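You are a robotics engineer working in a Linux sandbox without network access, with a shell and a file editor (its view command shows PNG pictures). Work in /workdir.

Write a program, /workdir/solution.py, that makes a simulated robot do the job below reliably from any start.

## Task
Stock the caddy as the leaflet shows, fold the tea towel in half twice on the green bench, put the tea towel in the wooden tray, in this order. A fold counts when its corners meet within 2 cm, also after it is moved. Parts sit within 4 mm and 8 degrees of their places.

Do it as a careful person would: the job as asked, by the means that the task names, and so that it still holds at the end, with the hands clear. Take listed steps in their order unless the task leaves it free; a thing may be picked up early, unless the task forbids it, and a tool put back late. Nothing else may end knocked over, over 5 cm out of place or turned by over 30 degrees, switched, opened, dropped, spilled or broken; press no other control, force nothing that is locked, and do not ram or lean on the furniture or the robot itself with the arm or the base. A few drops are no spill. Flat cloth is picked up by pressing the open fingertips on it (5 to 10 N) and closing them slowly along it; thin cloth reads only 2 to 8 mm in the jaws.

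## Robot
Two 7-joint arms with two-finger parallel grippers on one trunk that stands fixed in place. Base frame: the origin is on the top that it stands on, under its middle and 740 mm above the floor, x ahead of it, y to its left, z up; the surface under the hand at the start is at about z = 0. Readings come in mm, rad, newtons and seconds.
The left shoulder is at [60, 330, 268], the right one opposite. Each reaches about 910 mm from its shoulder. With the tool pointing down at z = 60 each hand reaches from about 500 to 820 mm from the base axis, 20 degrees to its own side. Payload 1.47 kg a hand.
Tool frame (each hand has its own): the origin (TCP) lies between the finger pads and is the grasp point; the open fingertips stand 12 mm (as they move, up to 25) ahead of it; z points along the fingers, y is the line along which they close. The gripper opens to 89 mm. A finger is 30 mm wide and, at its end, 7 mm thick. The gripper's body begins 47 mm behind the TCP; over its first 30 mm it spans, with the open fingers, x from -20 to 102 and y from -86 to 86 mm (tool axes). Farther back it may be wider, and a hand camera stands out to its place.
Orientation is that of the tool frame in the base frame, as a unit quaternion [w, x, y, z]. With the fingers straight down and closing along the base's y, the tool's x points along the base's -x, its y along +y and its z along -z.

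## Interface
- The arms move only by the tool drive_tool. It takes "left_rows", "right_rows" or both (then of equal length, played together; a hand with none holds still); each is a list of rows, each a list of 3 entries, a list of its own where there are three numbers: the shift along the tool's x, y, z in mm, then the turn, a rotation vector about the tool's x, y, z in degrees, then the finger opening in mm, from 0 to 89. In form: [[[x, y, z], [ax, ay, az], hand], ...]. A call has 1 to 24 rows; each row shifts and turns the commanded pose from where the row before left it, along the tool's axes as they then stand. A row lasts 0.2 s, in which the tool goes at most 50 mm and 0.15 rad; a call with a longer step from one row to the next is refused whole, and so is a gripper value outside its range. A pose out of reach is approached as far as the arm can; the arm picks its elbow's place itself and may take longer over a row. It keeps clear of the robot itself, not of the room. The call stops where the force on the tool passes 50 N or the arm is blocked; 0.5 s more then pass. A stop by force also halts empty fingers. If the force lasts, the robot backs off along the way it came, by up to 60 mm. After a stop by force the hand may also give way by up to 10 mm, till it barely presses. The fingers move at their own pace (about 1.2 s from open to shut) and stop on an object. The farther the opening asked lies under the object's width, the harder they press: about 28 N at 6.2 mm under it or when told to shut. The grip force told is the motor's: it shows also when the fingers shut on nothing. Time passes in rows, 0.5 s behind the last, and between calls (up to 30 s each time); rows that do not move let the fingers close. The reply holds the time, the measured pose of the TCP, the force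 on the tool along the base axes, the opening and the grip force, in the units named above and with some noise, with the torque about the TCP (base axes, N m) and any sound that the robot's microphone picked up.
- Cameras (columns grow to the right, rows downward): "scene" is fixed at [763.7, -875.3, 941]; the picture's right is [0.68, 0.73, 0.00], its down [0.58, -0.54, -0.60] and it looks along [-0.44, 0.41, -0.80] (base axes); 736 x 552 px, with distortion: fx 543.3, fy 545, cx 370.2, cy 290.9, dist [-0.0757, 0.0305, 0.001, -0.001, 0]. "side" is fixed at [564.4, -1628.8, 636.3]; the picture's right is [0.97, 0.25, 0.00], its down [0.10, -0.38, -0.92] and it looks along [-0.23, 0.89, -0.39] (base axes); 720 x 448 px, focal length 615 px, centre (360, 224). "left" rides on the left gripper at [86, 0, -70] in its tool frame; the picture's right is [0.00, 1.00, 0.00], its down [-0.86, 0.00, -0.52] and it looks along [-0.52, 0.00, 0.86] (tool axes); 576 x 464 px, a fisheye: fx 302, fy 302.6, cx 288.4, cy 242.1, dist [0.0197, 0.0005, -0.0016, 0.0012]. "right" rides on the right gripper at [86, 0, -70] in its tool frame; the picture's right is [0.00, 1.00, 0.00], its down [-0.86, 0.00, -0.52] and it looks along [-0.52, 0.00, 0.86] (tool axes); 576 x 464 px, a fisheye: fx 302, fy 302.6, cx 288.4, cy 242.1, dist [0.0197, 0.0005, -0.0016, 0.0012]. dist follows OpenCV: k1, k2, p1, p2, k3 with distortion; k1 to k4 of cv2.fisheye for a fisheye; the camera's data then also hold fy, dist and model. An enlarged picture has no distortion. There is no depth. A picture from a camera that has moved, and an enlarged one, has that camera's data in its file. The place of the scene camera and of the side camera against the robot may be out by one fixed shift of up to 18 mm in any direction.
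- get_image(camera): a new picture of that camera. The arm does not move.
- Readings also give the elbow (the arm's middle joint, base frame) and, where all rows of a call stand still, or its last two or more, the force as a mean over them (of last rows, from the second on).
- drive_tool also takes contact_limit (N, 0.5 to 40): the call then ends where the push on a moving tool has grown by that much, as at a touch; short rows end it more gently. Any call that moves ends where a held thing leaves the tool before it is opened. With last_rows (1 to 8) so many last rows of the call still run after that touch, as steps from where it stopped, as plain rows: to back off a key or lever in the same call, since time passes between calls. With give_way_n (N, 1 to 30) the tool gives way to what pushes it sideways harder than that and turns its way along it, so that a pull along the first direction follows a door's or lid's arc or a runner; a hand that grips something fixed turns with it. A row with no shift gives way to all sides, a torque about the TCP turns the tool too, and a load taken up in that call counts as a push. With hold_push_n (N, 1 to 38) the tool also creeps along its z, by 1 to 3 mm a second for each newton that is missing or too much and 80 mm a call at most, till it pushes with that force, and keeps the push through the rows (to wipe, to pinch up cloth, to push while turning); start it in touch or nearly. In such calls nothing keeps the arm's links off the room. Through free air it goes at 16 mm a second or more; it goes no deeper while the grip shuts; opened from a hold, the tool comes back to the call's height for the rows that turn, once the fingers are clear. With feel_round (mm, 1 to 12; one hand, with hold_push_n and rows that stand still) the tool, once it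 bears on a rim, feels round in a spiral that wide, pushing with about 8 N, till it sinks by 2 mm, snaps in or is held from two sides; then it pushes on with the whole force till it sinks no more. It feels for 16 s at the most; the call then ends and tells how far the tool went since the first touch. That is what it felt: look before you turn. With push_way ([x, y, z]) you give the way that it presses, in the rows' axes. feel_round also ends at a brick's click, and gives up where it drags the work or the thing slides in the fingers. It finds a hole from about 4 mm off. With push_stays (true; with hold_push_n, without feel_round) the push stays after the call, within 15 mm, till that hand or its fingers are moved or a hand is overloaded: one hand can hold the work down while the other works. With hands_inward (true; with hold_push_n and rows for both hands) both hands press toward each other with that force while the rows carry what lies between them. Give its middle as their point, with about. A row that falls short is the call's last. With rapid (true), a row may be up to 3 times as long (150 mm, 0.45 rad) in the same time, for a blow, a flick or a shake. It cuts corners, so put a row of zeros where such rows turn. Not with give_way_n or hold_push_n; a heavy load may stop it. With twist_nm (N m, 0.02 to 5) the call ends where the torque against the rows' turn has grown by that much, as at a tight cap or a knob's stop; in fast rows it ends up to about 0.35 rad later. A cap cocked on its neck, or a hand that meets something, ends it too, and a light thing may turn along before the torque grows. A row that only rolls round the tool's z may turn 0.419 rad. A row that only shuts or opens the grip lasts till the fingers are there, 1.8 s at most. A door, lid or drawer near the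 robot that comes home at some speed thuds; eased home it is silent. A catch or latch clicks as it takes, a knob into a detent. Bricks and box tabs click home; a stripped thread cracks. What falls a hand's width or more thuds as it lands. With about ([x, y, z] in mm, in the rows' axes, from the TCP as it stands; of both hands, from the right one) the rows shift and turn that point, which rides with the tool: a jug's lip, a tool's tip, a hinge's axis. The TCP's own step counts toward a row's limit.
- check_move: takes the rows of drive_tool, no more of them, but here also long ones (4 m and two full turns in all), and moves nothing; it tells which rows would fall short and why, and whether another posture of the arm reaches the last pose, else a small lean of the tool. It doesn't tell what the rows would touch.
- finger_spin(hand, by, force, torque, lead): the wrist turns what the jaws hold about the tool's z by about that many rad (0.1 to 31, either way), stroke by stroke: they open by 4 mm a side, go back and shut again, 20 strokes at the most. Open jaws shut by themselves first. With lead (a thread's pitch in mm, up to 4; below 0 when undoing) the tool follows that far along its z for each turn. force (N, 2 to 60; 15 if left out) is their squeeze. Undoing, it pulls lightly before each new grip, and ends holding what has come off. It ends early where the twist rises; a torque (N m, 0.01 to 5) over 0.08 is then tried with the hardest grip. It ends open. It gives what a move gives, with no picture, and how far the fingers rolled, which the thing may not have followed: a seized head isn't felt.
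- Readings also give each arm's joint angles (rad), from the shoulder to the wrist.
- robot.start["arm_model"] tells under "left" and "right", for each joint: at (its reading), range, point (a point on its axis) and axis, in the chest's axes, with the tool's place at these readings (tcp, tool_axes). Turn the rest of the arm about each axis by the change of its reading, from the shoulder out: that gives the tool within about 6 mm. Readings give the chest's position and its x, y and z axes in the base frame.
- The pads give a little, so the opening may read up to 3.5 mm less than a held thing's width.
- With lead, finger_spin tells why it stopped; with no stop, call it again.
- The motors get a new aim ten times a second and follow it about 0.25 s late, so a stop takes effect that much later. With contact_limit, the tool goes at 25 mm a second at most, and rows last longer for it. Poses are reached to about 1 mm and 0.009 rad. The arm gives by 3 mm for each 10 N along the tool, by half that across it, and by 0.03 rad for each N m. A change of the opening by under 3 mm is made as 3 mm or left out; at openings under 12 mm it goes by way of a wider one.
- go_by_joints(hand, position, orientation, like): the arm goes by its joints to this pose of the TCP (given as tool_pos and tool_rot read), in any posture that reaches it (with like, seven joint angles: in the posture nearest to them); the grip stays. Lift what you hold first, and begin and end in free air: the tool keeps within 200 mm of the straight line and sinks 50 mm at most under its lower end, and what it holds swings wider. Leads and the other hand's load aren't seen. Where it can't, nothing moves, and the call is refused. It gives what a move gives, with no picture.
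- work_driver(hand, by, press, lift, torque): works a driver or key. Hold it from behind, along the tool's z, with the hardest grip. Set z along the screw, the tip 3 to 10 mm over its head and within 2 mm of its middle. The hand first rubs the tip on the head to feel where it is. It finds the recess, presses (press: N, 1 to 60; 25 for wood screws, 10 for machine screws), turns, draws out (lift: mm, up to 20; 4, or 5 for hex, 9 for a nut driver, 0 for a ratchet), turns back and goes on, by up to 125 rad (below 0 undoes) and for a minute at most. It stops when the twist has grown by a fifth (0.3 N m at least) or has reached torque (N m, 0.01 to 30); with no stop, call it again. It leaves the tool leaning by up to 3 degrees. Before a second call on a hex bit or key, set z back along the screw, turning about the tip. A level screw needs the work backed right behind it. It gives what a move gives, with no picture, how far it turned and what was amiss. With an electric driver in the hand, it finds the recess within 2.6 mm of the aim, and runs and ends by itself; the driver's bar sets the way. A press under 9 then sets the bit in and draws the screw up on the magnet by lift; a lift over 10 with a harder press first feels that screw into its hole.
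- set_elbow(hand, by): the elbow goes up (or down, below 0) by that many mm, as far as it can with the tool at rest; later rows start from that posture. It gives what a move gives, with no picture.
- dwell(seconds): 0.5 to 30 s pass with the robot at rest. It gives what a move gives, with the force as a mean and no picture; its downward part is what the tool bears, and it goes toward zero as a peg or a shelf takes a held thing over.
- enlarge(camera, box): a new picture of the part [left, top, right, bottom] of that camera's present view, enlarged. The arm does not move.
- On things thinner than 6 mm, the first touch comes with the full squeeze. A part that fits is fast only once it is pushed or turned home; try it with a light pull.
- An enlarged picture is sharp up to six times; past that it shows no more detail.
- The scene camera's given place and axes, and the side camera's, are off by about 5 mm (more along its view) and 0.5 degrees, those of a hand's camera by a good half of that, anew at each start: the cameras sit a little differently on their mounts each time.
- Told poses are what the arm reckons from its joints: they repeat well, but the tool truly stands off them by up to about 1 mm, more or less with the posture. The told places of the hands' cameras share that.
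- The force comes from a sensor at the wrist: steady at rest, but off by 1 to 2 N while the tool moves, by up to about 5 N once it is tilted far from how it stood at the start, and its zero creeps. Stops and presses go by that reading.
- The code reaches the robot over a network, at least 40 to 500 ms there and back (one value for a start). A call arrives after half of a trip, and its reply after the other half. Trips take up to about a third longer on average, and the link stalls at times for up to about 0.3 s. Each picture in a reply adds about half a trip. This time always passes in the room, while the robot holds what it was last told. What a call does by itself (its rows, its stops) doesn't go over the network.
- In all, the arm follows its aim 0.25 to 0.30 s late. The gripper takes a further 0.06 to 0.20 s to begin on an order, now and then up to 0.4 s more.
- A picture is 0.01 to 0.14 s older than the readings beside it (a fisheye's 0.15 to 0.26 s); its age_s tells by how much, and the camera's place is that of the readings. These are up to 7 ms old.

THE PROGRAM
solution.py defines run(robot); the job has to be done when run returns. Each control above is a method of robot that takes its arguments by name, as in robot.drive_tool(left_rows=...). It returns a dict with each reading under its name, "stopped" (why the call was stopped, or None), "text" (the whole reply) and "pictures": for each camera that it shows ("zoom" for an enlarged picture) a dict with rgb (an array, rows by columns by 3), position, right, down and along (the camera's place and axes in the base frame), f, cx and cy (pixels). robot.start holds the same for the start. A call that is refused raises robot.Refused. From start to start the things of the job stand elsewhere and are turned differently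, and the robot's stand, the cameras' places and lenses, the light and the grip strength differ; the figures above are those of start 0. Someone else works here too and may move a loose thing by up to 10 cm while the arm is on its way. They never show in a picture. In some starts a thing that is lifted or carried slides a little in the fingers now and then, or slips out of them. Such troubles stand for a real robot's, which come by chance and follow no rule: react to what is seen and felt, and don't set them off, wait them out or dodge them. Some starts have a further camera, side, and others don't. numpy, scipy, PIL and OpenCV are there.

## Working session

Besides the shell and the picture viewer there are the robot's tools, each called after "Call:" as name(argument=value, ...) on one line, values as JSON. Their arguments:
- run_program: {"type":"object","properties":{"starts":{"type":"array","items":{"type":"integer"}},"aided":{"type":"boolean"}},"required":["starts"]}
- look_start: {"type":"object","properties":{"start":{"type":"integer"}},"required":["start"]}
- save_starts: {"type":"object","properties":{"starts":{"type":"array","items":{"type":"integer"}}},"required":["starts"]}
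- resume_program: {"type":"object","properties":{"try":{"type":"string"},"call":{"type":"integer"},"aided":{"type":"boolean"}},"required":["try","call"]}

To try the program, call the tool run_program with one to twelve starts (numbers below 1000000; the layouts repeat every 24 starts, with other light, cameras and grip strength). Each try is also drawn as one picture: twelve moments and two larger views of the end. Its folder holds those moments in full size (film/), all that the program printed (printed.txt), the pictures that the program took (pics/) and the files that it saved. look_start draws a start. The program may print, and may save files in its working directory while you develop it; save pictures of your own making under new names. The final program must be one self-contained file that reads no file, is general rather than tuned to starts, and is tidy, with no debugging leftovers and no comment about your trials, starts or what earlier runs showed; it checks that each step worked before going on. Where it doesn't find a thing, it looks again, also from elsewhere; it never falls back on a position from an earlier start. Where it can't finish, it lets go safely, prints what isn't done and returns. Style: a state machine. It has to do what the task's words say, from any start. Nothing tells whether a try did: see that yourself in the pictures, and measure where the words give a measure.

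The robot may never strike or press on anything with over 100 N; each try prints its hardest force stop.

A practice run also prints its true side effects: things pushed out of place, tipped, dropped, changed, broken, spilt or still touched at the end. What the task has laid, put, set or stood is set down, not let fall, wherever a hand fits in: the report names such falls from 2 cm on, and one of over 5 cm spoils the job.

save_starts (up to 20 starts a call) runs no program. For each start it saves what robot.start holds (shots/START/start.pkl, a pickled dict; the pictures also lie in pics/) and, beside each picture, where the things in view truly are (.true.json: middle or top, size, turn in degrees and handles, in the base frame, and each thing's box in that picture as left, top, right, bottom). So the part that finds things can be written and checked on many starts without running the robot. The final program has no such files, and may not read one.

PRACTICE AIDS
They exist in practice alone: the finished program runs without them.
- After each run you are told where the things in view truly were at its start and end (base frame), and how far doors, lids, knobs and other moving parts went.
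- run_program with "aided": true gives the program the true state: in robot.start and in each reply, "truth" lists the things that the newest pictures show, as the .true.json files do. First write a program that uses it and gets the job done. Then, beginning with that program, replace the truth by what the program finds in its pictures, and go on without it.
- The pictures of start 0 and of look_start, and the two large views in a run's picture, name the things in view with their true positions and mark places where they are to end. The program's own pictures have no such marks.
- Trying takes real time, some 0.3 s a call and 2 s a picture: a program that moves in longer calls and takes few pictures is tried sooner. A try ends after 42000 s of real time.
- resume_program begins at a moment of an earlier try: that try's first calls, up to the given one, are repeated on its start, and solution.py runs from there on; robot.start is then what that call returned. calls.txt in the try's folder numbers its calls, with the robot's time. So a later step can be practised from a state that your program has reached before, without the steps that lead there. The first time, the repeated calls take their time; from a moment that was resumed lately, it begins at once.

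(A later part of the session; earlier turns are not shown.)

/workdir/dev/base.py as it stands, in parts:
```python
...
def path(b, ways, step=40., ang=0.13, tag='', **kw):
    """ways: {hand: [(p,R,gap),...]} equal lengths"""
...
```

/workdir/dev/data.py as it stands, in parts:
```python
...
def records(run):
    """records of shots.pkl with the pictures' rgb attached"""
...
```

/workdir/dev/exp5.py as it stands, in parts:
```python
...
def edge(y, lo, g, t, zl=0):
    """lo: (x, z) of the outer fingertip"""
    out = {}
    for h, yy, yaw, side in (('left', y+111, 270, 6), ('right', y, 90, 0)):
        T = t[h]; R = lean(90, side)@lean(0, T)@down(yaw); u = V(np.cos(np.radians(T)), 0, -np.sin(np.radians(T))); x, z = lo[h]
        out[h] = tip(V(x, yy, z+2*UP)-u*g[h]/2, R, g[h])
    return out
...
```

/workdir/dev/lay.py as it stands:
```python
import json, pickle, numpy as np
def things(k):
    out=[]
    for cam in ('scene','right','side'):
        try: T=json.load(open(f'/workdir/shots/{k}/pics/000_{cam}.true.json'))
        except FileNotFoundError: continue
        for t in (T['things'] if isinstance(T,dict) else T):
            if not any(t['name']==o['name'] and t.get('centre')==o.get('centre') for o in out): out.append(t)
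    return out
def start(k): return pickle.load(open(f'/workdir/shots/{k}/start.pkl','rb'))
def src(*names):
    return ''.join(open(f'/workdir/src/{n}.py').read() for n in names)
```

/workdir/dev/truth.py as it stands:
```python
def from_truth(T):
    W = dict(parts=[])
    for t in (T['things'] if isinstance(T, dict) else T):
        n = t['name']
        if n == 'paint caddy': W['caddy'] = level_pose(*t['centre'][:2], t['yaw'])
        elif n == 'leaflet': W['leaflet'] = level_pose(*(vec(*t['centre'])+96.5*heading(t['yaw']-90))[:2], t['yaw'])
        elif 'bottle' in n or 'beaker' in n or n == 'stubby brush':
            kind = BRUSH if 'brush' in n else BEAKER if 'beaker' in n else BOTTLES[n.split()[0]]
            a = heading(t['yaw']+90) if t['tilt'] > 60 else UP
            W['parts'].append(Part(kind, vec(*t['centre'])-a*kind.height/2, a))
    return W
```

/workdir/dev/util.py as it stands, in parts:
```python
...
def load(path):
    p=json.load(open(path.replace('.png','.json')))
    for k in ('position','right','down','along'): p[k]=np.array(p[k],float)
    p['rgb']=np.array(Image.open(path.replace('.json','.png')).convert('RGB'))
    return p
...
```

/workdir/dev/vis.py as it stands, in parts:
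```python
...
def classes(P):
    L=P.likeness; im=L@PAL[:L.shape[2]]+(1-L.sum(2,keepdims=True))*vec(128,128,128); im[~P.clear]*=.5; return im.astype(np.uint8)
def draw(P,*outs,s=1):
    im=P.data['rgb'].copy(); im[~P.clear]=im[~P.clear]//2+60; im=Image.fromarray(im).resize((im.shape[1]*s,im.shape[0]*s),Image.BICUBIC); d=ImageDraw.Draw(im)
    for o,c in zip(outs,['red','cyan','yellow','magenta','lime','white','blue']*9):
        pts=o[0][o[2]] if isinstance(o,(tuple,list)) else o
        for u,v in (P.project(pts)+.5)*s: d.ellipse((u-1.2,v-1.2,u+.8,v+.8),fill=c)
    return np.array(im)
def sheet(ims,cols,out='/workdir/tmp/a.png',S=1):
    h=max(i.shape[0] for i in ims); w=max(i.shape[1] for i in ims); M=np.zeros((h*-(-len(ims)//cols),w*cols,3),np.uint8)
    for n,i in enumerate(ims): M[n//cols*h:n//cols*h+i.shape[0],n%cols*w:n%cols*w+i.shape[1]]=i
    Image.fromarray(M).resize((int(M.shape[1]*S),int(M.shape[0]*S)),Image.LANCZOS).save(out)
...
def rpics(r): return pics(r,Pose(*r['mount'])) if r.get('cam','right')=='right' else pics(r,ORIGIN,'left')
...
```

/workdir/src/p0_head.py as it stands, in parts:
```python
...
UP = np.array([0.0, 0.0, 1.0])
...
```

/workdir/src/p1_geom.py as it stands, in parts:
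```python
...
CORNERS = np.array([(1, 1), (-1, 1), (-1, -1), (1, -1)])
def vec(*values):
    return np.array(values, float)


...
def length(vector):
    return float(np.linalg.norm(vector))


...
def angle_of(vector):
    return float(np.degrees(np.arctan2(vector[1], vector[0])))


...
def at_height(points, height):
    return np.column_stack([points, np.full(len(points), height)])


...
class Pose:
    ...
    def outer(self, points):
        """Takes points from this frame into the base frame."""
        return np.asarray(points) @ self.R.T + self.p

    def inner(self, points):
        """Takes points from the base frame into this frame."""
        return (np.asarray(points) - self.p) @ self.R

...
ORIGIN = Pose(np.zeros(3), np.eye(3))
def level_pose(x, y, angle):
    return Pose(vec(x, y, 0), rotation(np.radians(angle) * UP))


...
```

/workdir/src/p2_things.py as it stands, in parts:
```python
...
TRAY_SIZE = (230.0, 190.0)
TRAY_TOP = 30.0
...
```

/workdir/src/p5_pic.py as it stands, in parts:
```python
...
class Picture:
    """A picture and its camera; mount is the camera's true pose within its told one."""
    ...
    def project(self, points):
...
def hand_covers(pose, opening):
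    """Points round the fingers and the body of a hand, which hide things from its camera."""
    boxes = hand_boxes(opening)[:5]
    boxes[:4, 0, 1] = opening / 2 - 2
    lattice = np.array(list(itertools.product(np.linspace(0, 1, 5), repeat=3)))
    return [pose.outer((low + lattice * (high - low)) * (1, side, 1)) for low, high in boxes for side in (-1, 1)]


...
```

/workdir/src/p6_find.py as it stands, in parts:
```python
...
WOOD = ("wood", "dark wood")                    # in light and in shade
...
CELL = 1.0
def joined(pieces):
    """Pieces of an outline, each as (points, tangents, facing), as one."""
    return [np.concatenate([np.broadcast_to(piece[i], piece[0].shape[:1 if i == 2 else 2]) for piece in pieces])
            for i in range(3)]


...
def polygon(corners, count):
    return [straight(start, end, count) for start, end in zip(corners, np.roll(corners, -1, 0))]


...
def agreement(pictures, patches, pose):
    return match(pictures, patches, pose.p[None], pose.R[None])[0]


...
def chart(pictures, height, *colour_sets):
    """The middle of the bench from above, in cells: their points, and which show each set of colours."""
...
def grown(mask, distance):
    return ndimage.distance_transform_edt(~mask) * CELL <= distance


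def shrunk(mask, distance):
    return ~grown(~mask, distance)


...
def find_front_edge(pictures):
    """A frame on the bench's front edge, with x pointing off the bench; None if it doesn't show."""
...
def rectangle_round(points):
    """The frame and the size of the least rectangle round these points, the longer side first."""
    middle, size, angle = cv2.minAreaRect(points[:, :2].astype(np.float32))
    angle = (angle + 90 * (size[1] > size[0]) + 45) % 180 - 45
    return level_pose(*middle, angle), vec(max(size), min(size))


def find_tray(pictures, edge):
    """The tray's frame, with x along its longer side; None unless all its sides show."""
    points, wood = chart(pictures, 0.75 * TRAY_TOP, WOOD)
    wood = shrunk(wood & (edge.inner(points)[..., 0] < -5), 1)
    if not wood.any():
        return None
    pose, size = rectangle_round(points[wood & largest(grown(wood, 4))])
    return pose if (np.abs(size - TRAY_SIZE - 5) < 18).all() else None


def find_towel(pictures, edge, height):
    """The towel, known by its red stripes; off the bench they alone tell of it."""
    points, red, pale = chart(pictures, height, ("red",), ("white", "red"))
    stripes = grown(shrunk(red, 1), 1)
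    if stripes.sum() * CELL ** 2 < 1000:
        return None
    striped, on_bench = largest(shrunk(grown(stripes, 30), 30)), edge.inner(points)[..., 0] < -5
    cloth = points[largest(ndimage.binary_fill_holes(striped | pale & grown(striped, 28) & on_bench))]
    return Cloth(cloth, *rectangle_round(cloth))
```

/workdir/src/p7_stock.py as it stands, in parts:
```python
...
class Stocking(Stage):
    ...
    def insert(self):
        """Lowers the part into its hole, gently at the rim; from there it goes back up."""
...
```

Call:
run_program(starts=[112,113,114,115,116,117,118,119,120,121,122,123])

```text
start 112: the program ran to its end; ended at 444 s after 226 calls; force stops 0; side effects: none; picture: runs/031_start112/film.png
truly, at the start (base frame, mm): paint caddy middle [212.0, -659.0, 23.0], turned 92.0 degrees; rinsing beaker middle [323.0, -823.0, 35.0], turned 84.0 degrees; purple paint bottle middle [414.0, -818.0, 50.0], turned -161.0 degrees; orange paint bottle middle [439.0, -722.0, 50.0], turned 141.0 degrees; black paint bottle middle [322.0, -684.0, 50.0], turned 158.0 degrees; stubby brush middle [394.0, -626.0, 22.0], turned 101.0 degrees; stubby brush middle [386.0, -585.0, 22.0], turned 101.0 degrees; stubby brush middle [377.0, -544.0, 22.0], turned 101.0 degrees; tea towel middle [300.0, -306.0, 1.0], its own corners [[449.0, -121.0, 1.0], [166.0, -119.0, 1.0], [157.0, -482.0, 1.0], [440.0, -485.0, 1.0]], 100% lying open; green bench top [170.0, -280.0, 0.0], turned 90.0 degrees; towel tray top [320.0, 10.0, 5.0], turned 90.0 degrees; leaflet middle [7.0, -716.0, 133.0], turned 81.0 degrees; wooden tray middle [320.0, 10.0, 15.0], turned 90.0 degrees; brush rest middle [396.0, -583.0, 12.0], turned 101.0 degrees
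truly, at the end (base frame, mm): paint caddy middle [212.0, -659.0, 23.0], turned 92.0 degrees; rinsing beaker middle [234.0, -743.0, 55.0], turned 83.0 degrees; purple paint bottle middle [231.0, -678.0, 70.0], turned -161.0 degrees; orange paint bottle middle [228.0, -622.0, 70.0], turned 141.0 degrees; black paint bottle middle [226.0, -567.0, 70.0], turned 156.0 degrees; stubby brush middle [179.0, -681.0, 83.0], turned -31.0 degrees; stubby brush middle [174.0, -568.0, 83.0], turned 123.0 degrees; stubby brush middle [176.0, -624.0, 83.0], turned 112.0 degrees; tea towel middle [321.0, 7.0, 9.0], its own corners [[414.0, -59.0, 10.0], [412.0, -51.0, 9.0], [408.0, -57.0, 8.0], [406.0, -62.0, 6.0]], 27% lying open; green bench top [170.0, -280.0, 0.0], turned 90.0 degrees; towel tray top [320.0, 10.0, 5.0], turned 90.0 degrees; wooden tray middle [320.0, 10.0, 15.0], turned 90.0 degrees
Done: the caddy is stocked, and the tea towel lies folded in the tray.

start 113: the program ran to its end; ended at 601 s after 276 calls; force stops 0; side effects: none; picture: runs/031_start113/film.png
truly, at the start (base frame, mm): paint caddy middle [144.0, -645.0, 23.0], turned 97.0 degrees; rinsing beaker middle [394.0, -699.0, 35.0], turned 74.0 degrees; purple paint bottle middle [450.0, -817.0, 50.0], turned 152.0 degrees; orange paint bottle middle [473.0, -698.0, 50.0], turned -153.0 degrees; black paint bottle middle [256.0, -717.0, 50.0], turned -176.0 degrees; stubby brush middle [341.0, -629.0, 22.0], turned 91.0 degrees; stubby brush middle [341.0, -587.0, 22.0], turned 91.0 degrees; stubby brush middle [340.0, -545.0, 22.0], turned 91.0 degrees; tea towel middle [300.0, -306.0, 1.0], its own corners [[449.0, -121.0, 1.0], [166.0, -119.0, 1.0], [157.0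, -482.0, 1.0], [441.0, -484.0, 1.0]], 100% lying open; green bench top [170.0, -280.0, 0.0], turned 90.0 degrees; towel tray top [320.0, 10.0, 5.0], turned 90.0 degrees; leaflet middle [-50.0, -636.0, 133.0], turned 89.0 degrees; wooden tray middle [320.0, 10.0, 15.0], turned 90.0 degrees
truly, at the end (base frame, mm): paint caddy middle [144.0, -645.0, 23.0], turned 97.0 degrees; rinsing beaker middle [172.0, -726.0, 55.0], turned 74.0 degrees; purple paint bottle middle [164.0, -662.0, 70.0], turned 153.0 degrees; orange paint bottle middle [158.0, -607.0, 70.0], turned -139.0 degrees; black paint bottle middle [151.0, -551.0, 70.0], turned -162.0 degrees; stubby brush middle [106.0, -614.0, 83.0], turned 82.0 degrees; stubby brush middle [113.0, -668.0, 83.0], turned 82.0 degrees; stubby brush middle [99.0, -557.0, 83.0], turned 95.0 degrees; tea towel middle [323.0, 9.0, 9.0], its own corners [[413.0, -62.0, 11.0], [411.0, -55.0, 9.0], [410.0, -53.0, 7.0], [407.0, -59.0, 6.0]], 26% lying open; green bench top [170.0, -280.0, 0.0], turned 90.0 degrees; towel tray top [320.0, 10.0, 5.0], turned 90.0 degrees; wooden tray middle [320.0, 10.0, 15.0], turned 90.0 degrees
line_up: the caddy is no longer where it was seen
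lift_out: the towel does not reach the bench's edge
lift_out: the towel does not reach the bench's edge
lift_out: the towel does not reach the bench's edge
lift_out: the towel does not reach the bench's edge
lift_out: the towel does not reach the bench's edge
lift_out: the towel does not reach the bench's edge
lift_out: the towel does not reach the bench's edge
Not done: the caddy is stocked, but the tea towel is not in the tray.

start 114: the program ran to its end; ended at 537 s after 239 calls; force stops 0; side effects: none; picture: runs/031_start114/film.png
truly, at the start (base frame, mm): paint caddy middle [149.0, -662.0, 23.0], turned 84.0 degrees; rinsing beaker middle [266.0, -755.0, 35.0], turned 94.0 degrees; purple paint bottle middle [439.0, -791.0, 50.0], turned 161.0 degrees; orange paint bottle middle [408.0, -718.0, 50.0], turned -157.0 degrees; black paint bottle middle [262.0, -633.0, 50.0], turned 177.0 degrees; stubby brush middle [373.0, -627.0, 22.0], turned 77.0 degrees; stubby brush middle [382.0, -586.0, 22.0], turned 77.0 degrees; stubby brush middle [392.0, -545.0, 22.0], turned 77.0 degrees; tea towel middle [300.0, -306.0, 1.0], its own corners [[449.0, -121.0, 1.0], [166.0, -119.0, 1.0], [157.0, -482.0, 1.0], [440.0, -485.0, 1.0]], 100% lying open; green bench top [170.0, -280.0, 0.0], turned 90.0 degrees; towel tray top [320.0, 10.0, 5.0], turned 90.0 degrees; leaflet middle [-36.0, -620.0, 133.0], turned 89.0 degrees; wooden tray middle [320.0, 10.0, 15.0], turned 90.0 degrees; brush rest middle [392.0, -588.0, 12.0], turned 77.0 degrees
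truly, at the end (base frame, mm): paint caddy middle [149.0, -662.0, 23.0], turned 84.0 degrees; rinsing beaker middle [158.0, -748.0, 55.0], turned 100.0 degrees; purple paint bottle middle [166.0, -684.0, 70.0], turned 161.0 degrees; orange paint bottle middle [172.0, -627.0, 70.0], turned -157.0 degrees; black paint bottle middle [178.0, -572.0, 70.0], turned 176.0 degrees; stubby brush middle [113.0, -678.0, 83.0], turned -46.0 degrees; stubby brush middle [120.0, -622.0, 83.0], turned 29.0 degrees; stubby brush middle [126.0, -566.0, 83.0], turned 112.0 degrees; tea towel middle [315.0, 6.0, 9.0], its own corners [[405.0, -61.0, 11.0], [400.0, -57.0, 9.0], [405.0, -57.0, 7.0], [401.0, -63.0, 6.0]], 27% lying open; green bench top [170.0, -280.0, 0.0], turned 90.0 degrees; towel tray top [320.0, 10.0, 5.0], turned 90.0 degrees; wooden tray middle [320.0, 10.0, 15.0], turned 90.0 degrees
lift_out: the towel does not reach the bench's edge
lift_out: the towel does not reach the bench's edge
Done: the caddy is stocked, and the tea towel lies folded in the tray.

start 115: the program ran to its end; ended at 425 s after 223 calls; force stops 0; side effects: none; picture: runs/031_start115/film.png
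truly, at the start (base frame, mm): paint caddy middle [193.0, -616.0, 23.0], turned 87.0 degrees; rinsing beaker middle [319.0, -763.0, 35.0], turned 96.0 degrees; purple paint bottle middle [433.0, -795.0, 50.0], turned -178.0 degrees; orange paint bottle middle [402.0, -708.0, 50.0], turned 168.0 degrees; black paint bottle middle [245.0, -771.0, 50.0], turned -176.0 degrees; stubby brush middle [356.0, -625.0, 22.0], turned 67.0 degrees; stubby brush middle [373.0, -587.0, 22.0], turned 67.0 degrees; stubby brush middle [389.0, -548.0, 22.0], turned 67.0 degrees; tea towel middle [300.0, -306.0, 1.0], its own corners [[449.0, -121.0, 1.0], [166.0, -119.0, 1.0], [157.0, -482.0, 1.0], [441.0, -484.0, 1.0]], 100% lying open; green bench top [170.0, -280.0, 0.0], turned 90.0 degrees; towel tray top [320.0, 10.0, 5.0], turned 90.0 degrees; leaflet middle [-32.0, -612.0, 133.0], turned 82.0 degrees; wooden tray middle [320.0, 10.0, 15.0], turned 90.0 degrees
truly, at the end (base frame, mm): paint caddy middle [193.0, -616.0, 23.0], turned 87.0 degrees; rinsing beaker middle [208.0, -701.0, 55.0], turned 81.0 degrees; purple paint bottle middle [210.0, -637.0, 70.0], turned -177.0 degrees; orange paint bottle middle [214.0, -582.0, 70.0], turned 170.0 degrees; black paint bottle middle [216.0, -524.0, 70.0], turned -175.0 degrees; stubby brush middle [161.0, -578.0, 83.0], turned 84.0 degrees; stubby brush middle [159.0, -634.0, 83.0], turned 81.0 degrees; stubby brush middle [164.0, -522.0, 83.0], turned 124.0 degrees; tea towel middle [319.0, 7.0, 9.0], its own corners [[409.0, -61.0, 11.0], [405.0, -55.0, 9.0], [407.0, -55.0, 8.0], [404.0, -63.0, 6.0]], 27% lying open; green bench top [170.0, -280.0, 0.0], turned 90.0 degrees; towel tray top [320.0, 10.0, 5.0], turned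 90.0 degrees; wooden tray middle [320.0, 10.0, 15.0], turned 90.0 degrees
Done: the caddy is stocked, and the tea towel lies folded in the tray.

start 116: the program ran to its end; ended at 445 s after 231 calls; force stops 0; side effects: none; picture: runs/031_start116/film.png
truly, at the start (base frame, mm): paint caddy middle [181.0, -690.0, 23.0], turned 106.0 degrees; rinsing beaker middle [368.0, -773.0, 35.0], turned 101.0 degrees; purple paint bottle middle [396.0, -847.0, 50.0], turned 149.0 degrees; orange paint bottle middle [405.0, -677.0, 50.0], turned -170.0 degrees; black paint bottle middle [314.0, -700.0, 50.0], turned 156.0 degrees; stubby brush middle [428.0, -615.0, 22.0], turned 85.0 degrees; stubby brush middle [432.0, -573.0, 22.0], turned 85.0 degrees; stubby brush middle [436.0, -531.0, 22.0], turned 85.0 degrees; tea towel middle [300.0, -306.0, 1.0], its own corners [[449.0, -121.0, 1.0], [166.0, -119.0, 1.0], [157.0, -482.0, 1.0], [440.0, -485.0, 1.0]], 100% lying open; green bench top [170.0, -280.0, 0.0], turned 90.0 degrees; towel tray top [320.0, 10.0, 5.0], turned 90.0 degrees; leaflet middle [-48.0, -686.0, 133.0], turned 87.0 degrees; wooden tray middle [320.0, 10.0, 15.0], turned 90.0 degrees
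truly, at the end (base frame, mm): paint caddy middle [182.0, -690.0, 23.0], turned 106.0 degrees; rinsing beaker middle [223.0, -767.0, 55.0], turned 146.0 degrees; purple paint bottle middle [205.0, -704.0, 70.0], turned 151.0 degrees; orange paint bottle middle [190.0, -650.0, 70.0], turned -155.0 degrees; black paint bottle middle [174.0, -597.0, 70.0], turned 171.0 degrees; stubby brush middle [154.0, -719.0, 83.0], turned -17.0 degrees; stubby brush middle [139.0, -665.0, 83.0], turned 29.0 degrees; stubby brush middle [124.0, -611.0, 83.0], turned 77.0 degrees; tea towel middle [316.0, 9.0, 9.0], its own corners [[406.0, -62.0, 10.0], [400.0, -55.0, 9.0], [404.0, -51.0, 8.0], [401.0, -61.0, 6.0]], 27% lying open; green bench top [170.0, -280.0, 0.0], turned 90.0 degrees; towel tray top [320.0, 10.0, 5.0], turned 90.0 degrees; wooden tray middle [320.0, 10.0, 15.0], turned 90.0 degrees
Done: the caddy is stocked, and the tea towel lies folded in the tray.

start 117: the program ran to its end; ended at 403 s after 220 calls; force stops 0; side effects: none; picture: runs/031_start117/film.png
truly, at the start (base frame, mm): paint caddy middle [189.0, -669.0, 23.0], turned 98.0 degrees; rinsing beaker middle [335.0, -784.0, 35.0], turned 104.0 degrees; purple paint bottle middle [409.0, -785.0, 50.0], turned 165.0 degrees; orange paint bottle middle [403.0, -689.0, 50.0], turned 160.0 degrees; black paint bottle middle [336.0, -680.0, 50.0], turned 167.0 degrees; stubby brush middle [404.0, -617.0, 22.0], turned 96.0 degrees; stubby brush middle [399.0, -576.0, 22.0], turned 96.0 degrees; stubby brush middle [394.0, -534.0, 22.0], turned 96.0 degrees; tea towel middle [300.0, -306.0, 1.0], its own corners [[449.0, -121.0, 1.0], [166.0, -119.0, 1.0], [157.0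, -482.0, 1.0], [440.0, -485.0, 1.0]], 100% lying open; green bench top [170.0, -280.0, 0.0], turned 90.0 degrees; towel tray top [320.0, 10.0, 5.0], turned 90.0 degrees; leaflet middle [-21.0, -648.0, 133.0], turned 95.0 degrees; wooden tray middle [320.0, 10.0, 15.0], turned 90.0 degrees
truly, at the end (base frame, mm): paint caddy middle [189.0, -669.0, 23.0], turned 98.0 degrees; rinsing beaker middle [219.0, -751.0, 55.0], turned 130.0 degrees; purple paint bottle middle [209.0, -686.0, 70.0], turned 169.0 degrees; orange paint bottle middle [202.0, -630.0, 70.0], turned 175.0 degrees; black paint bottle middle [194.0, -575.0, 70.0], turned -178.0 degrees; stubby brush middle [158.0, -694.0, 83.0], turned -13.0 degrees; stubby brush middle [142.0, -583.0, 83.0], turned 91.0 degrees; stubby brush middle [150.0, -638.0, 83.0], turned 93.0 degrees; tea towel middle [330.0, 7.0, 9.0], its own corners [[421.0, -62.0, 11.0], [418.0, -55.0, 9.0], [416.0, -58.0, 8.0], [412.0, -63.0, 6.0]], 27% lying open; green bench top [170.0, -280.0, 0.0], turned 90.0 degrees; towel tray top [320.0, 10.0, 5.0], turned 90.0 degrees; wooden tray middle [320.0, 10.0, 15.0], turned 90.0 degrees
Done: the caddy is stocked, and the tea towel lies folded in the tray.

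start 118: the program ran to its end; ended at 417 s after 225 calls; force stops 0; side effects: none; picture: runs/031_start118/film.png
truly, at the start (base frame, mm): paint caddy middle [180.0, -658.0, 23.0], turned 87.0 degrees; rinsing beaker middle [283.0, -829.0, 35.0], turned 86.0 degrees; purple paint bottle middle [406.0, -794.0, 50.0], turned -173.0 degrees; orange paint bottle middle [455.0, -716.0, 50.0], turned -161.0 degrees; black paint bottle middle [464.0, -656.0, 50.0], turned -177.0 degrees; stubby brush middle [354.0, -604.0, 22.0], turned 103.0 degrees; stubby brush middle [345.0, -563.0, 22.0], turned 103.0 degrees; stubby brush middle [335.0, -522.0, 22.0], turned 103.0 degrees; tea towel middle [300.0, -306.0, 1.0], its own corners [[449.0, -121.0, 1.0], [166.0, -119.0, 1.0], [157.0, -482.0, 1.0], [440.0, -485.0, 1.0]], 100% lying open; green bench top [170.0, -280.0, 0.0], turned 90.0 degrees; towel tray top [320.0, 10.0, 5.0], turned 90.0 degrees; leaflet middle [-25.0, -659.0, 133.0], turned 86.0 degrees; wooden tray middle [320.0, 10.0, 15.0], turned 90.0 degrees
truly, at the end (base frame, mm): paint caddy middle [180.0, -658.0, 23.0], turned 87.0 degrees; rinsing beaker middle [195.0, -743.0, 55.0], turned 86.0 degrees; purple paint bottle middle [197.0, -679.0, 70.0], turned -173.0 degrees; orange paint bottle middle [200.0, -622.0, 70.0], turned 154.0 degrees; black paint bottle middle [204.0, -568.0, 70.0], turned -131.0 degrees; stubby brush middle [146.0, -675.0, 83.0], turned 66.0 degrees; stubby brush middle [148.0, -620.0, 83.0], turned 53.0 degrees; stubby brush middle [152.0, -564.0, 83.0], turned 125.0 degrees; tea towel middle [321.0, 8.0, 9.0], its own corners [[411.0, -63.0, 11.0], [407.0, -56.0, 9.0], [407.0, -53.0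, 8.0], [404.0, -62.0, 6.0]], 27% lying open; green bench top [170.0, -280.0, 0.0], turned 90.0 degrees; towel tray top [320.0, 10.0, 5.0], turned 90.0 degrees; wooden tray middle [320.0, 10.0, 15.0], turned 90.0 degrees
Done: the caddy is stocked, and the tea towel lies folded in the tray.

start 119: the program ran to its end; ended at 471 s after 227 calls; force stops 0; side effects: none; picture: runs/031_start119/film.png
truly, at the start (base frame, mm): paint caddy middle [219.0, -680.0, 23.0], turned 99.0 degrees; rinsing beaker middle [342.0, -783.0, 35.0], turned 87.0 degrees; purple paint bottle middle [406.0, -835.0, 50.0], turned 172.0 degrees; orange paint bottle middle [477.0, -661.0, 50.0], turned 164.0 degrees; black paint bottle middle [417.0, -696.0, 50.0], turned 158.0 degrees; stubby brush middle [453.0, -591.0, 22.0], turned 88.0 degrees; stubby brush middle [454.0, -549.0, 22.0], turned 88.0 degrees; stubby brush middle [456.0, -507.0, 22.0], turned 88.0 degrees; tea towel middle [300.0, -306.0, 1.0], its own corners [[449.0, -121.0, 1.0], [166.0, -119.0, 1.0], [157.0, -482.0, 1.0], [440.0, -485.0, 1.0]], 100% lying open; green bench top [170.0, -280.0, 0.0], turned 90.0 degrees; towel tray top [320.0, 10.0, 5.0], turned 90.0 degrees; wooden tray middle [320.0, 10.0, 15.0], turned 90.0 degrees; leaflet middle [-13.0, -710.0, 133.0], turned 83.0 degrees
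truly, at the end (base frame, mm): paint caddy middle [219.0, -680.0, 23.0], turned 99.0 degrees; rinsing beaker middle [251.0, -761.0, 55.0], turned 88.0 degrees; purple paint bottle middle [241.0, -698.0, 70.0], turned 172.0 degrees; orange paint bottle middle [232.0, -642.0, 70.0], turned 179.0 degrees; black paint bottle middle [223.0, -586.0, 70.0], turned 174.0 degrees; stubby brush middle [181.0, -650.0, 83.0], turned 101.0 degrees; stubby brush middle [189.0, -704.0, 83.0], turned 85.0 degrees; stubby brush middle [171.0, -595.0, 83.0], turned 121.0 degrees; tea towel middle [319.0, 7.0, 9.0], its own corners [[410.0, -61.0, 11.0], [407.0, -54.0, 9.0], [406.0, -56.0, 8.0], [403.0, -63.0, 6.0]], 27% lying open; green bench top [170.0, -280.0, 0.0], turned 90.0 degrees; towel tray top [320.0, 10.0, 5.0], turned 90.0 degrees; wooden tray middle [320.0, 10.0, 15.0], turned 90.0 degrees
Done: the caddy is stocked, and the tea towel lies folded in the tray.

start 120: the program ran to its end; ended at 472 s after 218 calls; force stops 0; side effects: none; picture: runs/031_start120/film.png
truly, at the start (base frame, mm): paint caddy middle [183.0, -655.0, 23.0], turned 106.0 degrees; rinsing beaker middle [331.0, -815.0, 35.0], turned 63.0 degrees; purple paint bottle middle [430.0, -783.0, 50.0], turned 177.0 degrees; orange paint bottle middle [425.0, -700.0, 50.0], turned 159.0 degrees; black paint bottle middle [365.0, -703.0, 50.0], turned -179.0 degrees; stubby brush middle [392.0, -639.0, 22.0], turned 99.0 degrees; stubby brush middle [385.0, -597.0, 22.0], turned 99.0 degrees; stubby brush middle [378.0, -556.0, 22.0], turned 99.0 degrees; tea towel middle [300.0, -306.0, 1.0], its own corners [[449.0, -121.0, 1.0], [166.0, -119.0, 1.0], [157.0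, -482.0, 1.0], [440.0, -485.0, 1.0]], 100% lying open; green bench top [170.0, -280.0, 0.0], turned 90.0 degrees; towel tray top [320.0, 10.0, 5.0], turned 90.0 degrees; leaflet middle [-30.0, -709.0, 133.0], turned 90.0 degrees; wooden tray middle [320.0, 10.0, 15.0], turned 90.0 degrees
truly, at the end (base frame, mm): paint caddy middle [183.0, -655.0, 23.0], turned 106.0 degrees; rinsing beaker middle [224.0, -732.0, 55.0], turned 63.0 degrees; purple paint bottle middle [206.0, -668.0, 70.0], turned 177.0 degrees; orange paint bottle middle [190.0, -615.0, 70.0], turned 174.0 degrees; black paint bottle middle [175.0, -561.0, 70.0], turned -165.0 degrees; stubby brush middle [156.0, -684.0, 83.0], turned 75.0 degrees; stubby brush middle [140.0, -629.0, 83.0], turned 107.0 degrees; stubby brush middle [125.0, -575.0, 83.0], turned 74.0 degrees; tea towel middle [319.0, 9.0, 9.0], its own corners [[408.0, -62.0, 10.0], [404.0, -55.0, 9.0], [409.0, -51.0, 8.0], [404.0, -60.0, 6.0]], 27% lying open; green bench top [170.0, -280.0, 0.0], turned 90.0 degrees; towel tray top [320.0, 10.0, 5.0], turned 90.0 degrees; wooden tray middle [320.0, 10.0, 15.0], turned 90.0 degrees
Done: the caddy is stocked, and the tea towel lies folded in the tray.

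start 121: the program ran to its end; ended at 450 s after 227 calls; force stops 0; side effects: none; picture: runs/031_start121/film.png
truly, at the start (base frame, mm): paint caddy middle [147.0, -657.0, 23.0], turned 92.0 degrees; rinsing beaker middle [303.0, -824.0, 35.0], turned 66.0 degrees; purple paint bottle middle [423.0, -820.0, 50.0], turned -157.0 degrees; orange paint bottle middle [456.0, -681.0, 50.0], turned -160.0 degrees; black paint bottle middle [254.0, -734.0, 50.0], turned -140.0 degrees; stubby brush middle [398.0, -617.0, 22.0], turned 79.0 degrees; stubby brush middle [406.0, -576.0, 22.0], turned 79.0 degrees; stubby brush middle [414.0, -534.0, 22.0], turned 79.0 degrees; tea towel middle [300.0, -306.0, 1.0], its own corners [[449.0, -121.0, 1.0], [166.0, -119.0, 1.0], [157.0, -482.0, 1.0], [440.0, -485.0, 1.0]], 100% lying open; green bench top [170.0, -280.0, 0.0], turned 90.0 degrees; towel tray top [320.0, 10.0, 5.0], turned 90.0 degrees; leaflet middle [-41.0, -643.0, 133.0], turned 94.0 degrees; wooden tray middle [320.0, 10.0, 15.0], turned 90.0 degrees
truly, at the end (base frame, mm): paint caddy middle [147.0, -657.0, 23.0], turned 92.0 degrees; rinsing beaker middle [168.0, -741.0, 55.0], turned 66.0 degrees; purple paint bottle middle [165.0, -675.0, 70.0], turned -156.0 degrees; orange paint bottle middle [164.0, -621.0, 70.0], turned -160.0 degrees; black paint bottle middle [162.0, -564.0, 70.0], turned -140.0 degrees; stubby brush middle [114.0, -678.0, 83.0], turned 96.0 degrees; stubby brush middle [112.0, -622.0, 83.0], turned 83.0 degrees; stubby brush middle [110.0, -566.0, 83.0], turned 62.0 degrees; tea towel middle [320.0, 7.0, 9.0], its own corners [[412.0, -61.0, 11.0], [409.0, -55.0, 9.0], [407.0, -56.0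, 8.0], [405.0, -62.0, 6.0]], 27% lying open; green bench top [170.0, -280.0, 0.0], turned 90.0 degrees; towel tray top [320.0, 10.0, 5.0], turned 90.0 degrees; wooden tray middle [320.0, 10.0, 15.0], turned 90.0 degrees
Done: the caddy is stocked, and the tea towel lies folded in the tray.

start 122: the program ran to its end; ended at 439 s after 224 calls; force stops 0; side effects: none; picture: runs/031_start122/film.png
truly, at the start (base frame, mm): paint caddy middle [162.0, -681.0, 23.0], turned 90.0 degrees; rinsing beaker middle [330.0, -733.0, 35.0], turned 93.0 degrees; purple paint bottle middle [425.0, -835.0, 50.0], turned 171.0 degrees; orange paint bottle middle [474.0, -712.0, 50.0], turned -174.0 degrees; black paint bottle middle [265.0, -722.0, 50.0], turned -157.0 degrees; stubby brush middle [402.0, -619.0, 22.0], turned 110.0 degrees; stubby brush middle [388.0, -580.0, 22.0], turned 110.0 degrees; stubby brush middle [374.0, -540.0, 22.0], turned 110.0 degrees; tea towel middle [300.0, -306.0, 1.0], its own corners [[449.0, -121.0, 1.0], [166.0, -119.0, 1.0], [157.0, -482.0, 1.0], [440.0, -485.0, 1.0]], 100% lying open; green bench top [170.0, -280.0, 0.0], turned 90.0 degrees; towel tray top [320.0, 10.0, 5.0], turned 90.0 degrees; leaflet middle [-25.0, -631.0, 133.0], turned 86.0 degrees; wooden tray middle [320.0, 10.0, 15.0], turned 90.0 degrees
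truly, at the end (base frame, mm): paint caddy middle [162.0, -681.0, 23.0], turned 90.0 degrees; rinsing beaker middle [181.0, -765.0, 55.0], turned 93.0 degrees; purple paint bottle middle [181.0, -702.0, 70.0], turned 171.0 degrees; orange paint bottle middle [181.0, -646.0, 70.0], turned -174.0 degrees; black paint bottle middle [181.0, -589.0, 70.0], turned -112.0 degrees; stubby brush middle [128.0, -701.0, 83.0], turned 53.0 degrees; stubby brush middle [129.0, -645.0, 83.0], turned 86.0 degrees; stubby brush middle [128.0, -588.0, 83.0], turned 125.0 degrees; tea towel middle [320.0, 4.0, 9.0], its own corners [[408.0, -62.0, 11.0], [406.0, -52.0, 9.0], [410.0, -59.0, 7.0], [408.0, -63.0, 6.0]], 27% lying open; green bench top [170.0, -280.0, 0.0], turned 90.0 degrees; towel tray top [320.0, 10.0, 5.0], turned 90.0 degrees; wooden tray middle [320.0, 10.0, 15.0], turned 90.0 degrees
Done: the caddy is stocked, and the tea towel lies folded in the tray.

start 123: the program ran to its end; ended at 495 s after 235 calls; force stops 0; side effects: none; picture: runs/031_start123/film.png
truly, at the start (base frame, mm): paint caddy middle [192.0, -643.0, 23.0], turned 87.0 degrees; rinsing beaker middle [373.0, -759.0, 35.0], turned 86.0 degrees; purple paint bottle middle [478.0, -761.0, 50.0], turned -157.0 degrees; orange paint bottle middle [311.0, -605.0, 50.0], turned 165.0 degrees; black paint bottle middle [353.0, -672.0, 50.0], turned -164.0 degrees; stubby brush middle [445.0, -601.0, 22.0], turned 111.0 degrees; stubby brush middle [430.0, -561.0, 22.0], turned 111.0 degrees; stubby brush middle [415.0, -522.0, 22.0], turned 111.0 degrees; tea towel middle [300.0, -306.0, 1.0], its own corners [[449.0, -121.0, 1.0], [166.0, -119.0, 1.0], [157.0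, -482.0, 1.0], [441.0, -484.0, 1.0]], 100% lying open; green bench top [170.0, -280.0, 0.0], turned 90.0 degrees; towel tray top [320.0, 10.0, 5.0], turned 90.0 degrees; leaflet middle [-11.0, -643.0, 133.0], turned 98.0 degrees; wooden tray middle [320.0, 10.0, 15.0], turned 90.0 degrees
truly, at the end (base frame, mm): paint caddy middle [192.0, -643.0, 23.0], turned 87.0 degrees; rinsing beaker middle [205.0, -729.0, 55.0], turned 116.0 degrees; purple paint bottle middle [209.0, -664.0, 70.0], turned -157.0 degrees; orange paint bottle middle [212.0, -609.0, 70.0], turned 166.0 degrees; black paint bottle middle [215.0, -553.0, 70.0], turned -118.0 degrees; stubby brush middle [156.0, -661.0, 83.0], turned 8.0 degrees; stubby brush middle [160.0, -606.0, 83.0], turned 65.0 degrees; stubby brush middle [163.0, -549.0, 83.0], turned 85.0 degrees; tea towel middle [319.0, 5.0, 9.0], its own corners [[411.0, -62.0, 11.0], [408.0, -55.0, 9.0], [406.0, -58.0, 7.0], [404.0, -63.0, 6.0]], 27% lying open; green bench top [170.0, -280.0, 0.0], turned 90.0 degrees; towel tray top [320.0, 10.0, 5.0], turned 90.0 degrees; wooden tray middle [320.0, 10.0, 15.0], turned 90.0 degrees
pick: stopped in row 4 (right hand): the held thing left the tool; the commanded pose is now the measured one
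Done: the caddy is stocked, and the tea towel lies folded in the tray.
```

```bash
cd /workdir; cat src/p*.py | diff -q - solution.py && echo "solution.py == src"; ls runs/031_start113; ls runs/031_start113/pics | tail -12; tail -8 runs/031_start113/calls.txt | cut -c1-160; ls runs/031_start114/pics | tail -6
```

```text
solution.py == src
calls.txt
film
film.png
pics
printed.txt
solution.py
290_right.json
290_right.png
295_right.json
295_right.png
301_right.json
301_right.png
306_right.json
306_right.png
312_right.json
312_right.png
317_right.json
317_right.png
269 585.6 s get_image
270 587.4 s drive_tool
271 588.5 s drive_tool
272 593.2 s drive_tool
273 597.8 s drive_tool
274 598.3 s get_image
275 600.1 s drive_tool
276 601.2 s drive_tool
269_right.json
269_right.png
275_right.json
275_right.png
281_right.json
281_right.png
```

View /workdir/runs/031_start113/film.png

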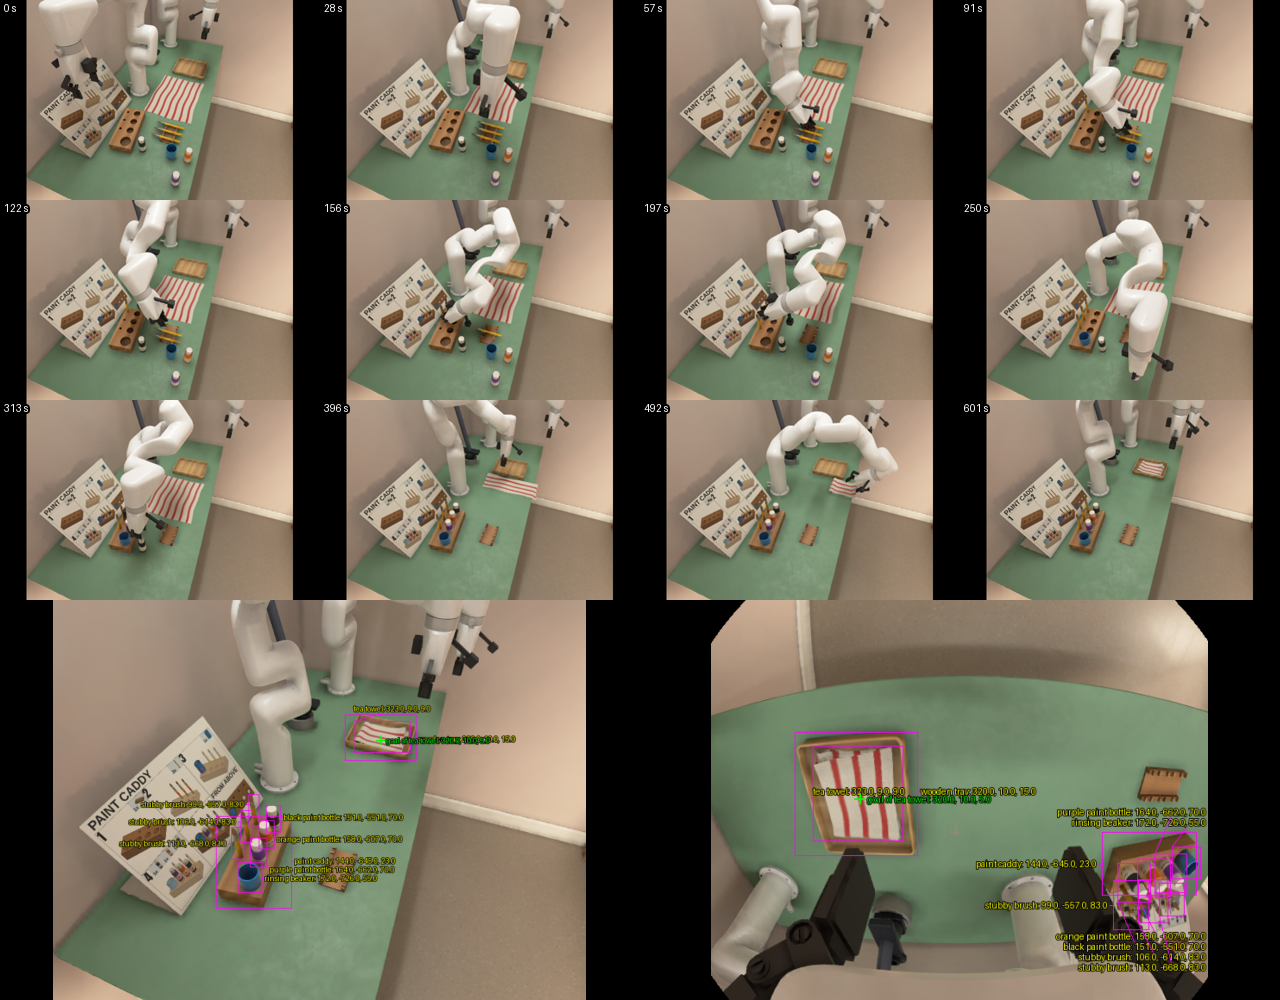

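```bash
cd /workdir; cat >> dev/vis.py <<'E'
def raw(f,gap=88.7):
    """a picture of an unaided run, from its files"""
    d=json.load(open(f.replace('.png','.json'))); d['rgb']=np.array(Image.open(f).convert('RGB'))
    if 'zoom' in f: return Picture(d)
    c=Picture(d).camera; R=c.R@np.array([[0,-.857,-.515],[1,0,0],[0,-.515,.857]]).T
    return Picture(d,ORIGIN,hand_covers(Pose(c.p-R@vec(86,0,-70),R),gap))
E
cat > tmp/m1.py <<'E'
import sys; sys.path.insert(0,'/workdir/dev')
from vis import *
ims=[]
for run in sorted(glob.glob('/workdir/runs/031_*')):
    fs=sorted(glob.glob(run+'/pics/*right.png')); f=fs[-3 if '114' in run else -1]
    P=raw(f); e=find_front_edge([P]); t=find_tray([P],e); T=find_towel([P],e,6)
    q=t and t.inner(T.points)
    print(run[-3:],t and (t.p[:2].round(),round(angle_of(t.R[:,0]),1)),T.size.round(),t and (q.min(0)[:2].round(),q.max(0)[:2].round()))
    if run[-3:] in('113','114'):
        pts,w=chart([P],.75*TRAY_TOP,WOOD); w=shrunk(w&(e.inner(pts)[...,0]<-5),1)
        u,v=P.project(vec(320,10,10)).astype(int)
        outl=t.outer(at_height(np.vstack([np.linspace(a,b,30) for a,b in zip(CORNERS,np.roll(CORNERS,1,0))])*TRAY_SIZE/2,22)) if t else np.zeros((1,3))
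        a=draw(P,outl,T.points[::23],s=2); cl=np.array(Image.fromarray(classes(P)).resize(a.shape[1::-1]))
        ims+=[x[2*v-140:2*v+140,2*u-140:2*u+140] for x in (a,cl)]
sheet(ims,4)
E
python3 tmp/m1.py
```

```text
112 (array([318.,  10.]), 0.0) [192. 151.] (array([-98., -74.]), array([94., 76.]))
113 None [191. 151.] None
114 (array([ 116., -607.]), -6.1) [192. 148.] (array([ 34., 553.]), array([233., 711.]))
115 None [192. 149.] None
116 (array([320.,  12.]), 0.0) [190. 145.] (array([-104.,  -72.]), array([88., 79.]))
117 (array([323.,  14.]), 0.0) [195. 158.] (array([-95., -75.]), array([101.,  83.]))
118 None [191. 149.] None
119 (array([321.,   7.]), 0.0) [194. 154.] (array([-103.,  -73.]), array([92., 81.]))
120 None [191. 150.] None
121 (array([325.,  13.]), 0.0) [197. 159.] (array([-102.,  -75.]), array([96., 84.]))
122 (array([326.,   8.]), 0.0) [198. 153.] (array([-101.,  -78.]), array([97., 80.]))
123 (array([316.,  12.]), 0.0) [199. 154.] (array([-104.,  -76.]), array([94., 80.]))
```

View /workdir/tmp/a.png

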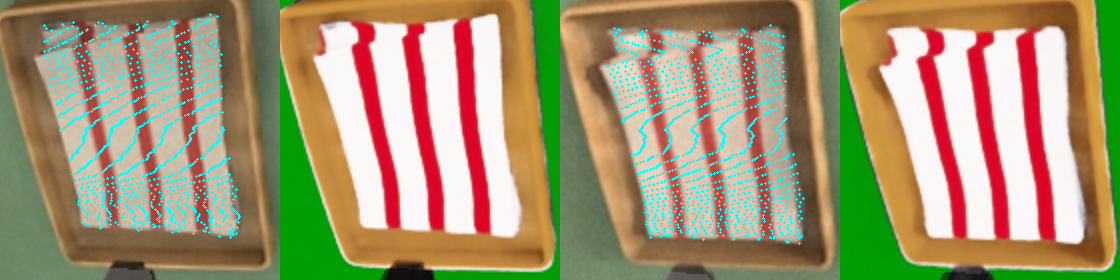

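```bash
cd /workdir; python3 - <<'E'
s=open('src/p6_find.py').read()
a=s.index('def find_tray'); b=s.index('def find_towel')
s=s[:a]+'''def find_tray(pictures, edge):
    """The tray's frame, with x along its longer side: a thing of its size with wood all round it."""
    points, wood = chart(pictures, 0.75 * TRAY_TOP, WOOD)
    wood = shrunk(wood & (edge.inner(points)[..., 0] < -5), 1)
    labels, _ = ndimage.label(grown(wood, 4))
    rim = joined(polygon(at_height(CORNERS * (vec(*TRAY_SIZE) / 2 - 6), 0.75 * TRAY_TOP), 20))[0]
    for label in np.flatnonzero(np.bincount(labels[wood]) * CELL ** 2 > 4000):
        pose, size = rectangle_round(points[wood & (labels == label)])
        if (np.abs(size - TRAY_SIZE - 5) < 18).all() and agreement(pictures, [(WOOD, rim, UP)], pose) > 0.7:
            return pose
    return None


'''+s[b:]
open('src/p6_find.py','w').write(s)
E
cat > tmp/m2.py <<'E'
import sys,collections; sys.path.insert(0,'/workdir/dev')
from vis import *
def cands(pictures,edge):
    points, wood = chart(pictures, 0.75 * TRAY_TOP, WOOD)
    wood = shrunk(wood & (edge.inner(points)[..., 0] < -5), 1)
    labels, _ = ndimage.label(grown(wood, 4))
    rim = joined(polygon(at_height(CORNERS * (vec(*TRAY_SIZE) / 2 - 6), 0.75 * TRAY_TOP), 20))[0]
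    for label in np.flatnonzero(np.bincount(labels[wood]) * CELL ** 2 > 4000):
        pose, size = rectangle_round(points[wood & (labels == label)])
        yield pose,np.abs(size - TRAY_SIZE - 5).max(),agreement(pictures, [(WOOD, rim, UP)], pose)
B=collections.defaultdict(list); E=level_pose(520,0,0)
def add(tag,P):
    got=False
    for pose,ds,ag in cands([P],E):
        true=length(pose.p[:2]-(320,10))<40; got|=true
        B[tag if true else 'OTHER'].append((ds,ag,length(pose.p[:2]-(320,10))))
    if not got: B[tag].append((99,0,99))
for run in sorted(glob.glob('/workdir/runs/028_*')):
    n=0
    for r in records(run):
        if r['tag']=='look_over': add('look%d'%n,rpics(r)[0]); n+=1
        if r['tag']=='lay_in_tray': add('lay',rpics(r)[0])
for run in sorted(glob.glob('/workdir/runs/031_*')):
    for f in sorted(glob.glob(run+'/pics/*right.png'))[-(7 if '113' in run else 3 if '114' in run else 1):]: add('end031',raw(f))
for k,a in B.items():
    a=np.array(a)
    if k=='OTHER': s=a[a[:,0]<35]; print(k,len(a),'near size',len(s),'max rim',s[:,1].max(initial=0),'overall max rim',a[:,1].max())
    else: print(k,len(a),'size err max',a[:,0].max().round(),'rim min',a[:,1].min().round(2),'pos err max',a[:,2].max().round())
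E
timeout 570 python3 tmp/m2.py
```

```text
OTHER 142 near size 21 max rim 0.6482337808122015 overall max rim 0.6482337808122015
look0 12 size err max 9.0 rim min 0.8 pos err max 4.0
look1 12 size err max 4.0 rim min 0.84 pos err max 2.0
look2 12 size err max 5.0 rim min 0.84 pos err max 4.0
lay 12 size err max 5.0 rim min 0.6 pos err max 5.0
look3 12 size err max 2.0 rim min 0.84 pos err max 3.0
end031 20 size err max 6.0 rim min 0.79 pos err max 7.0
```

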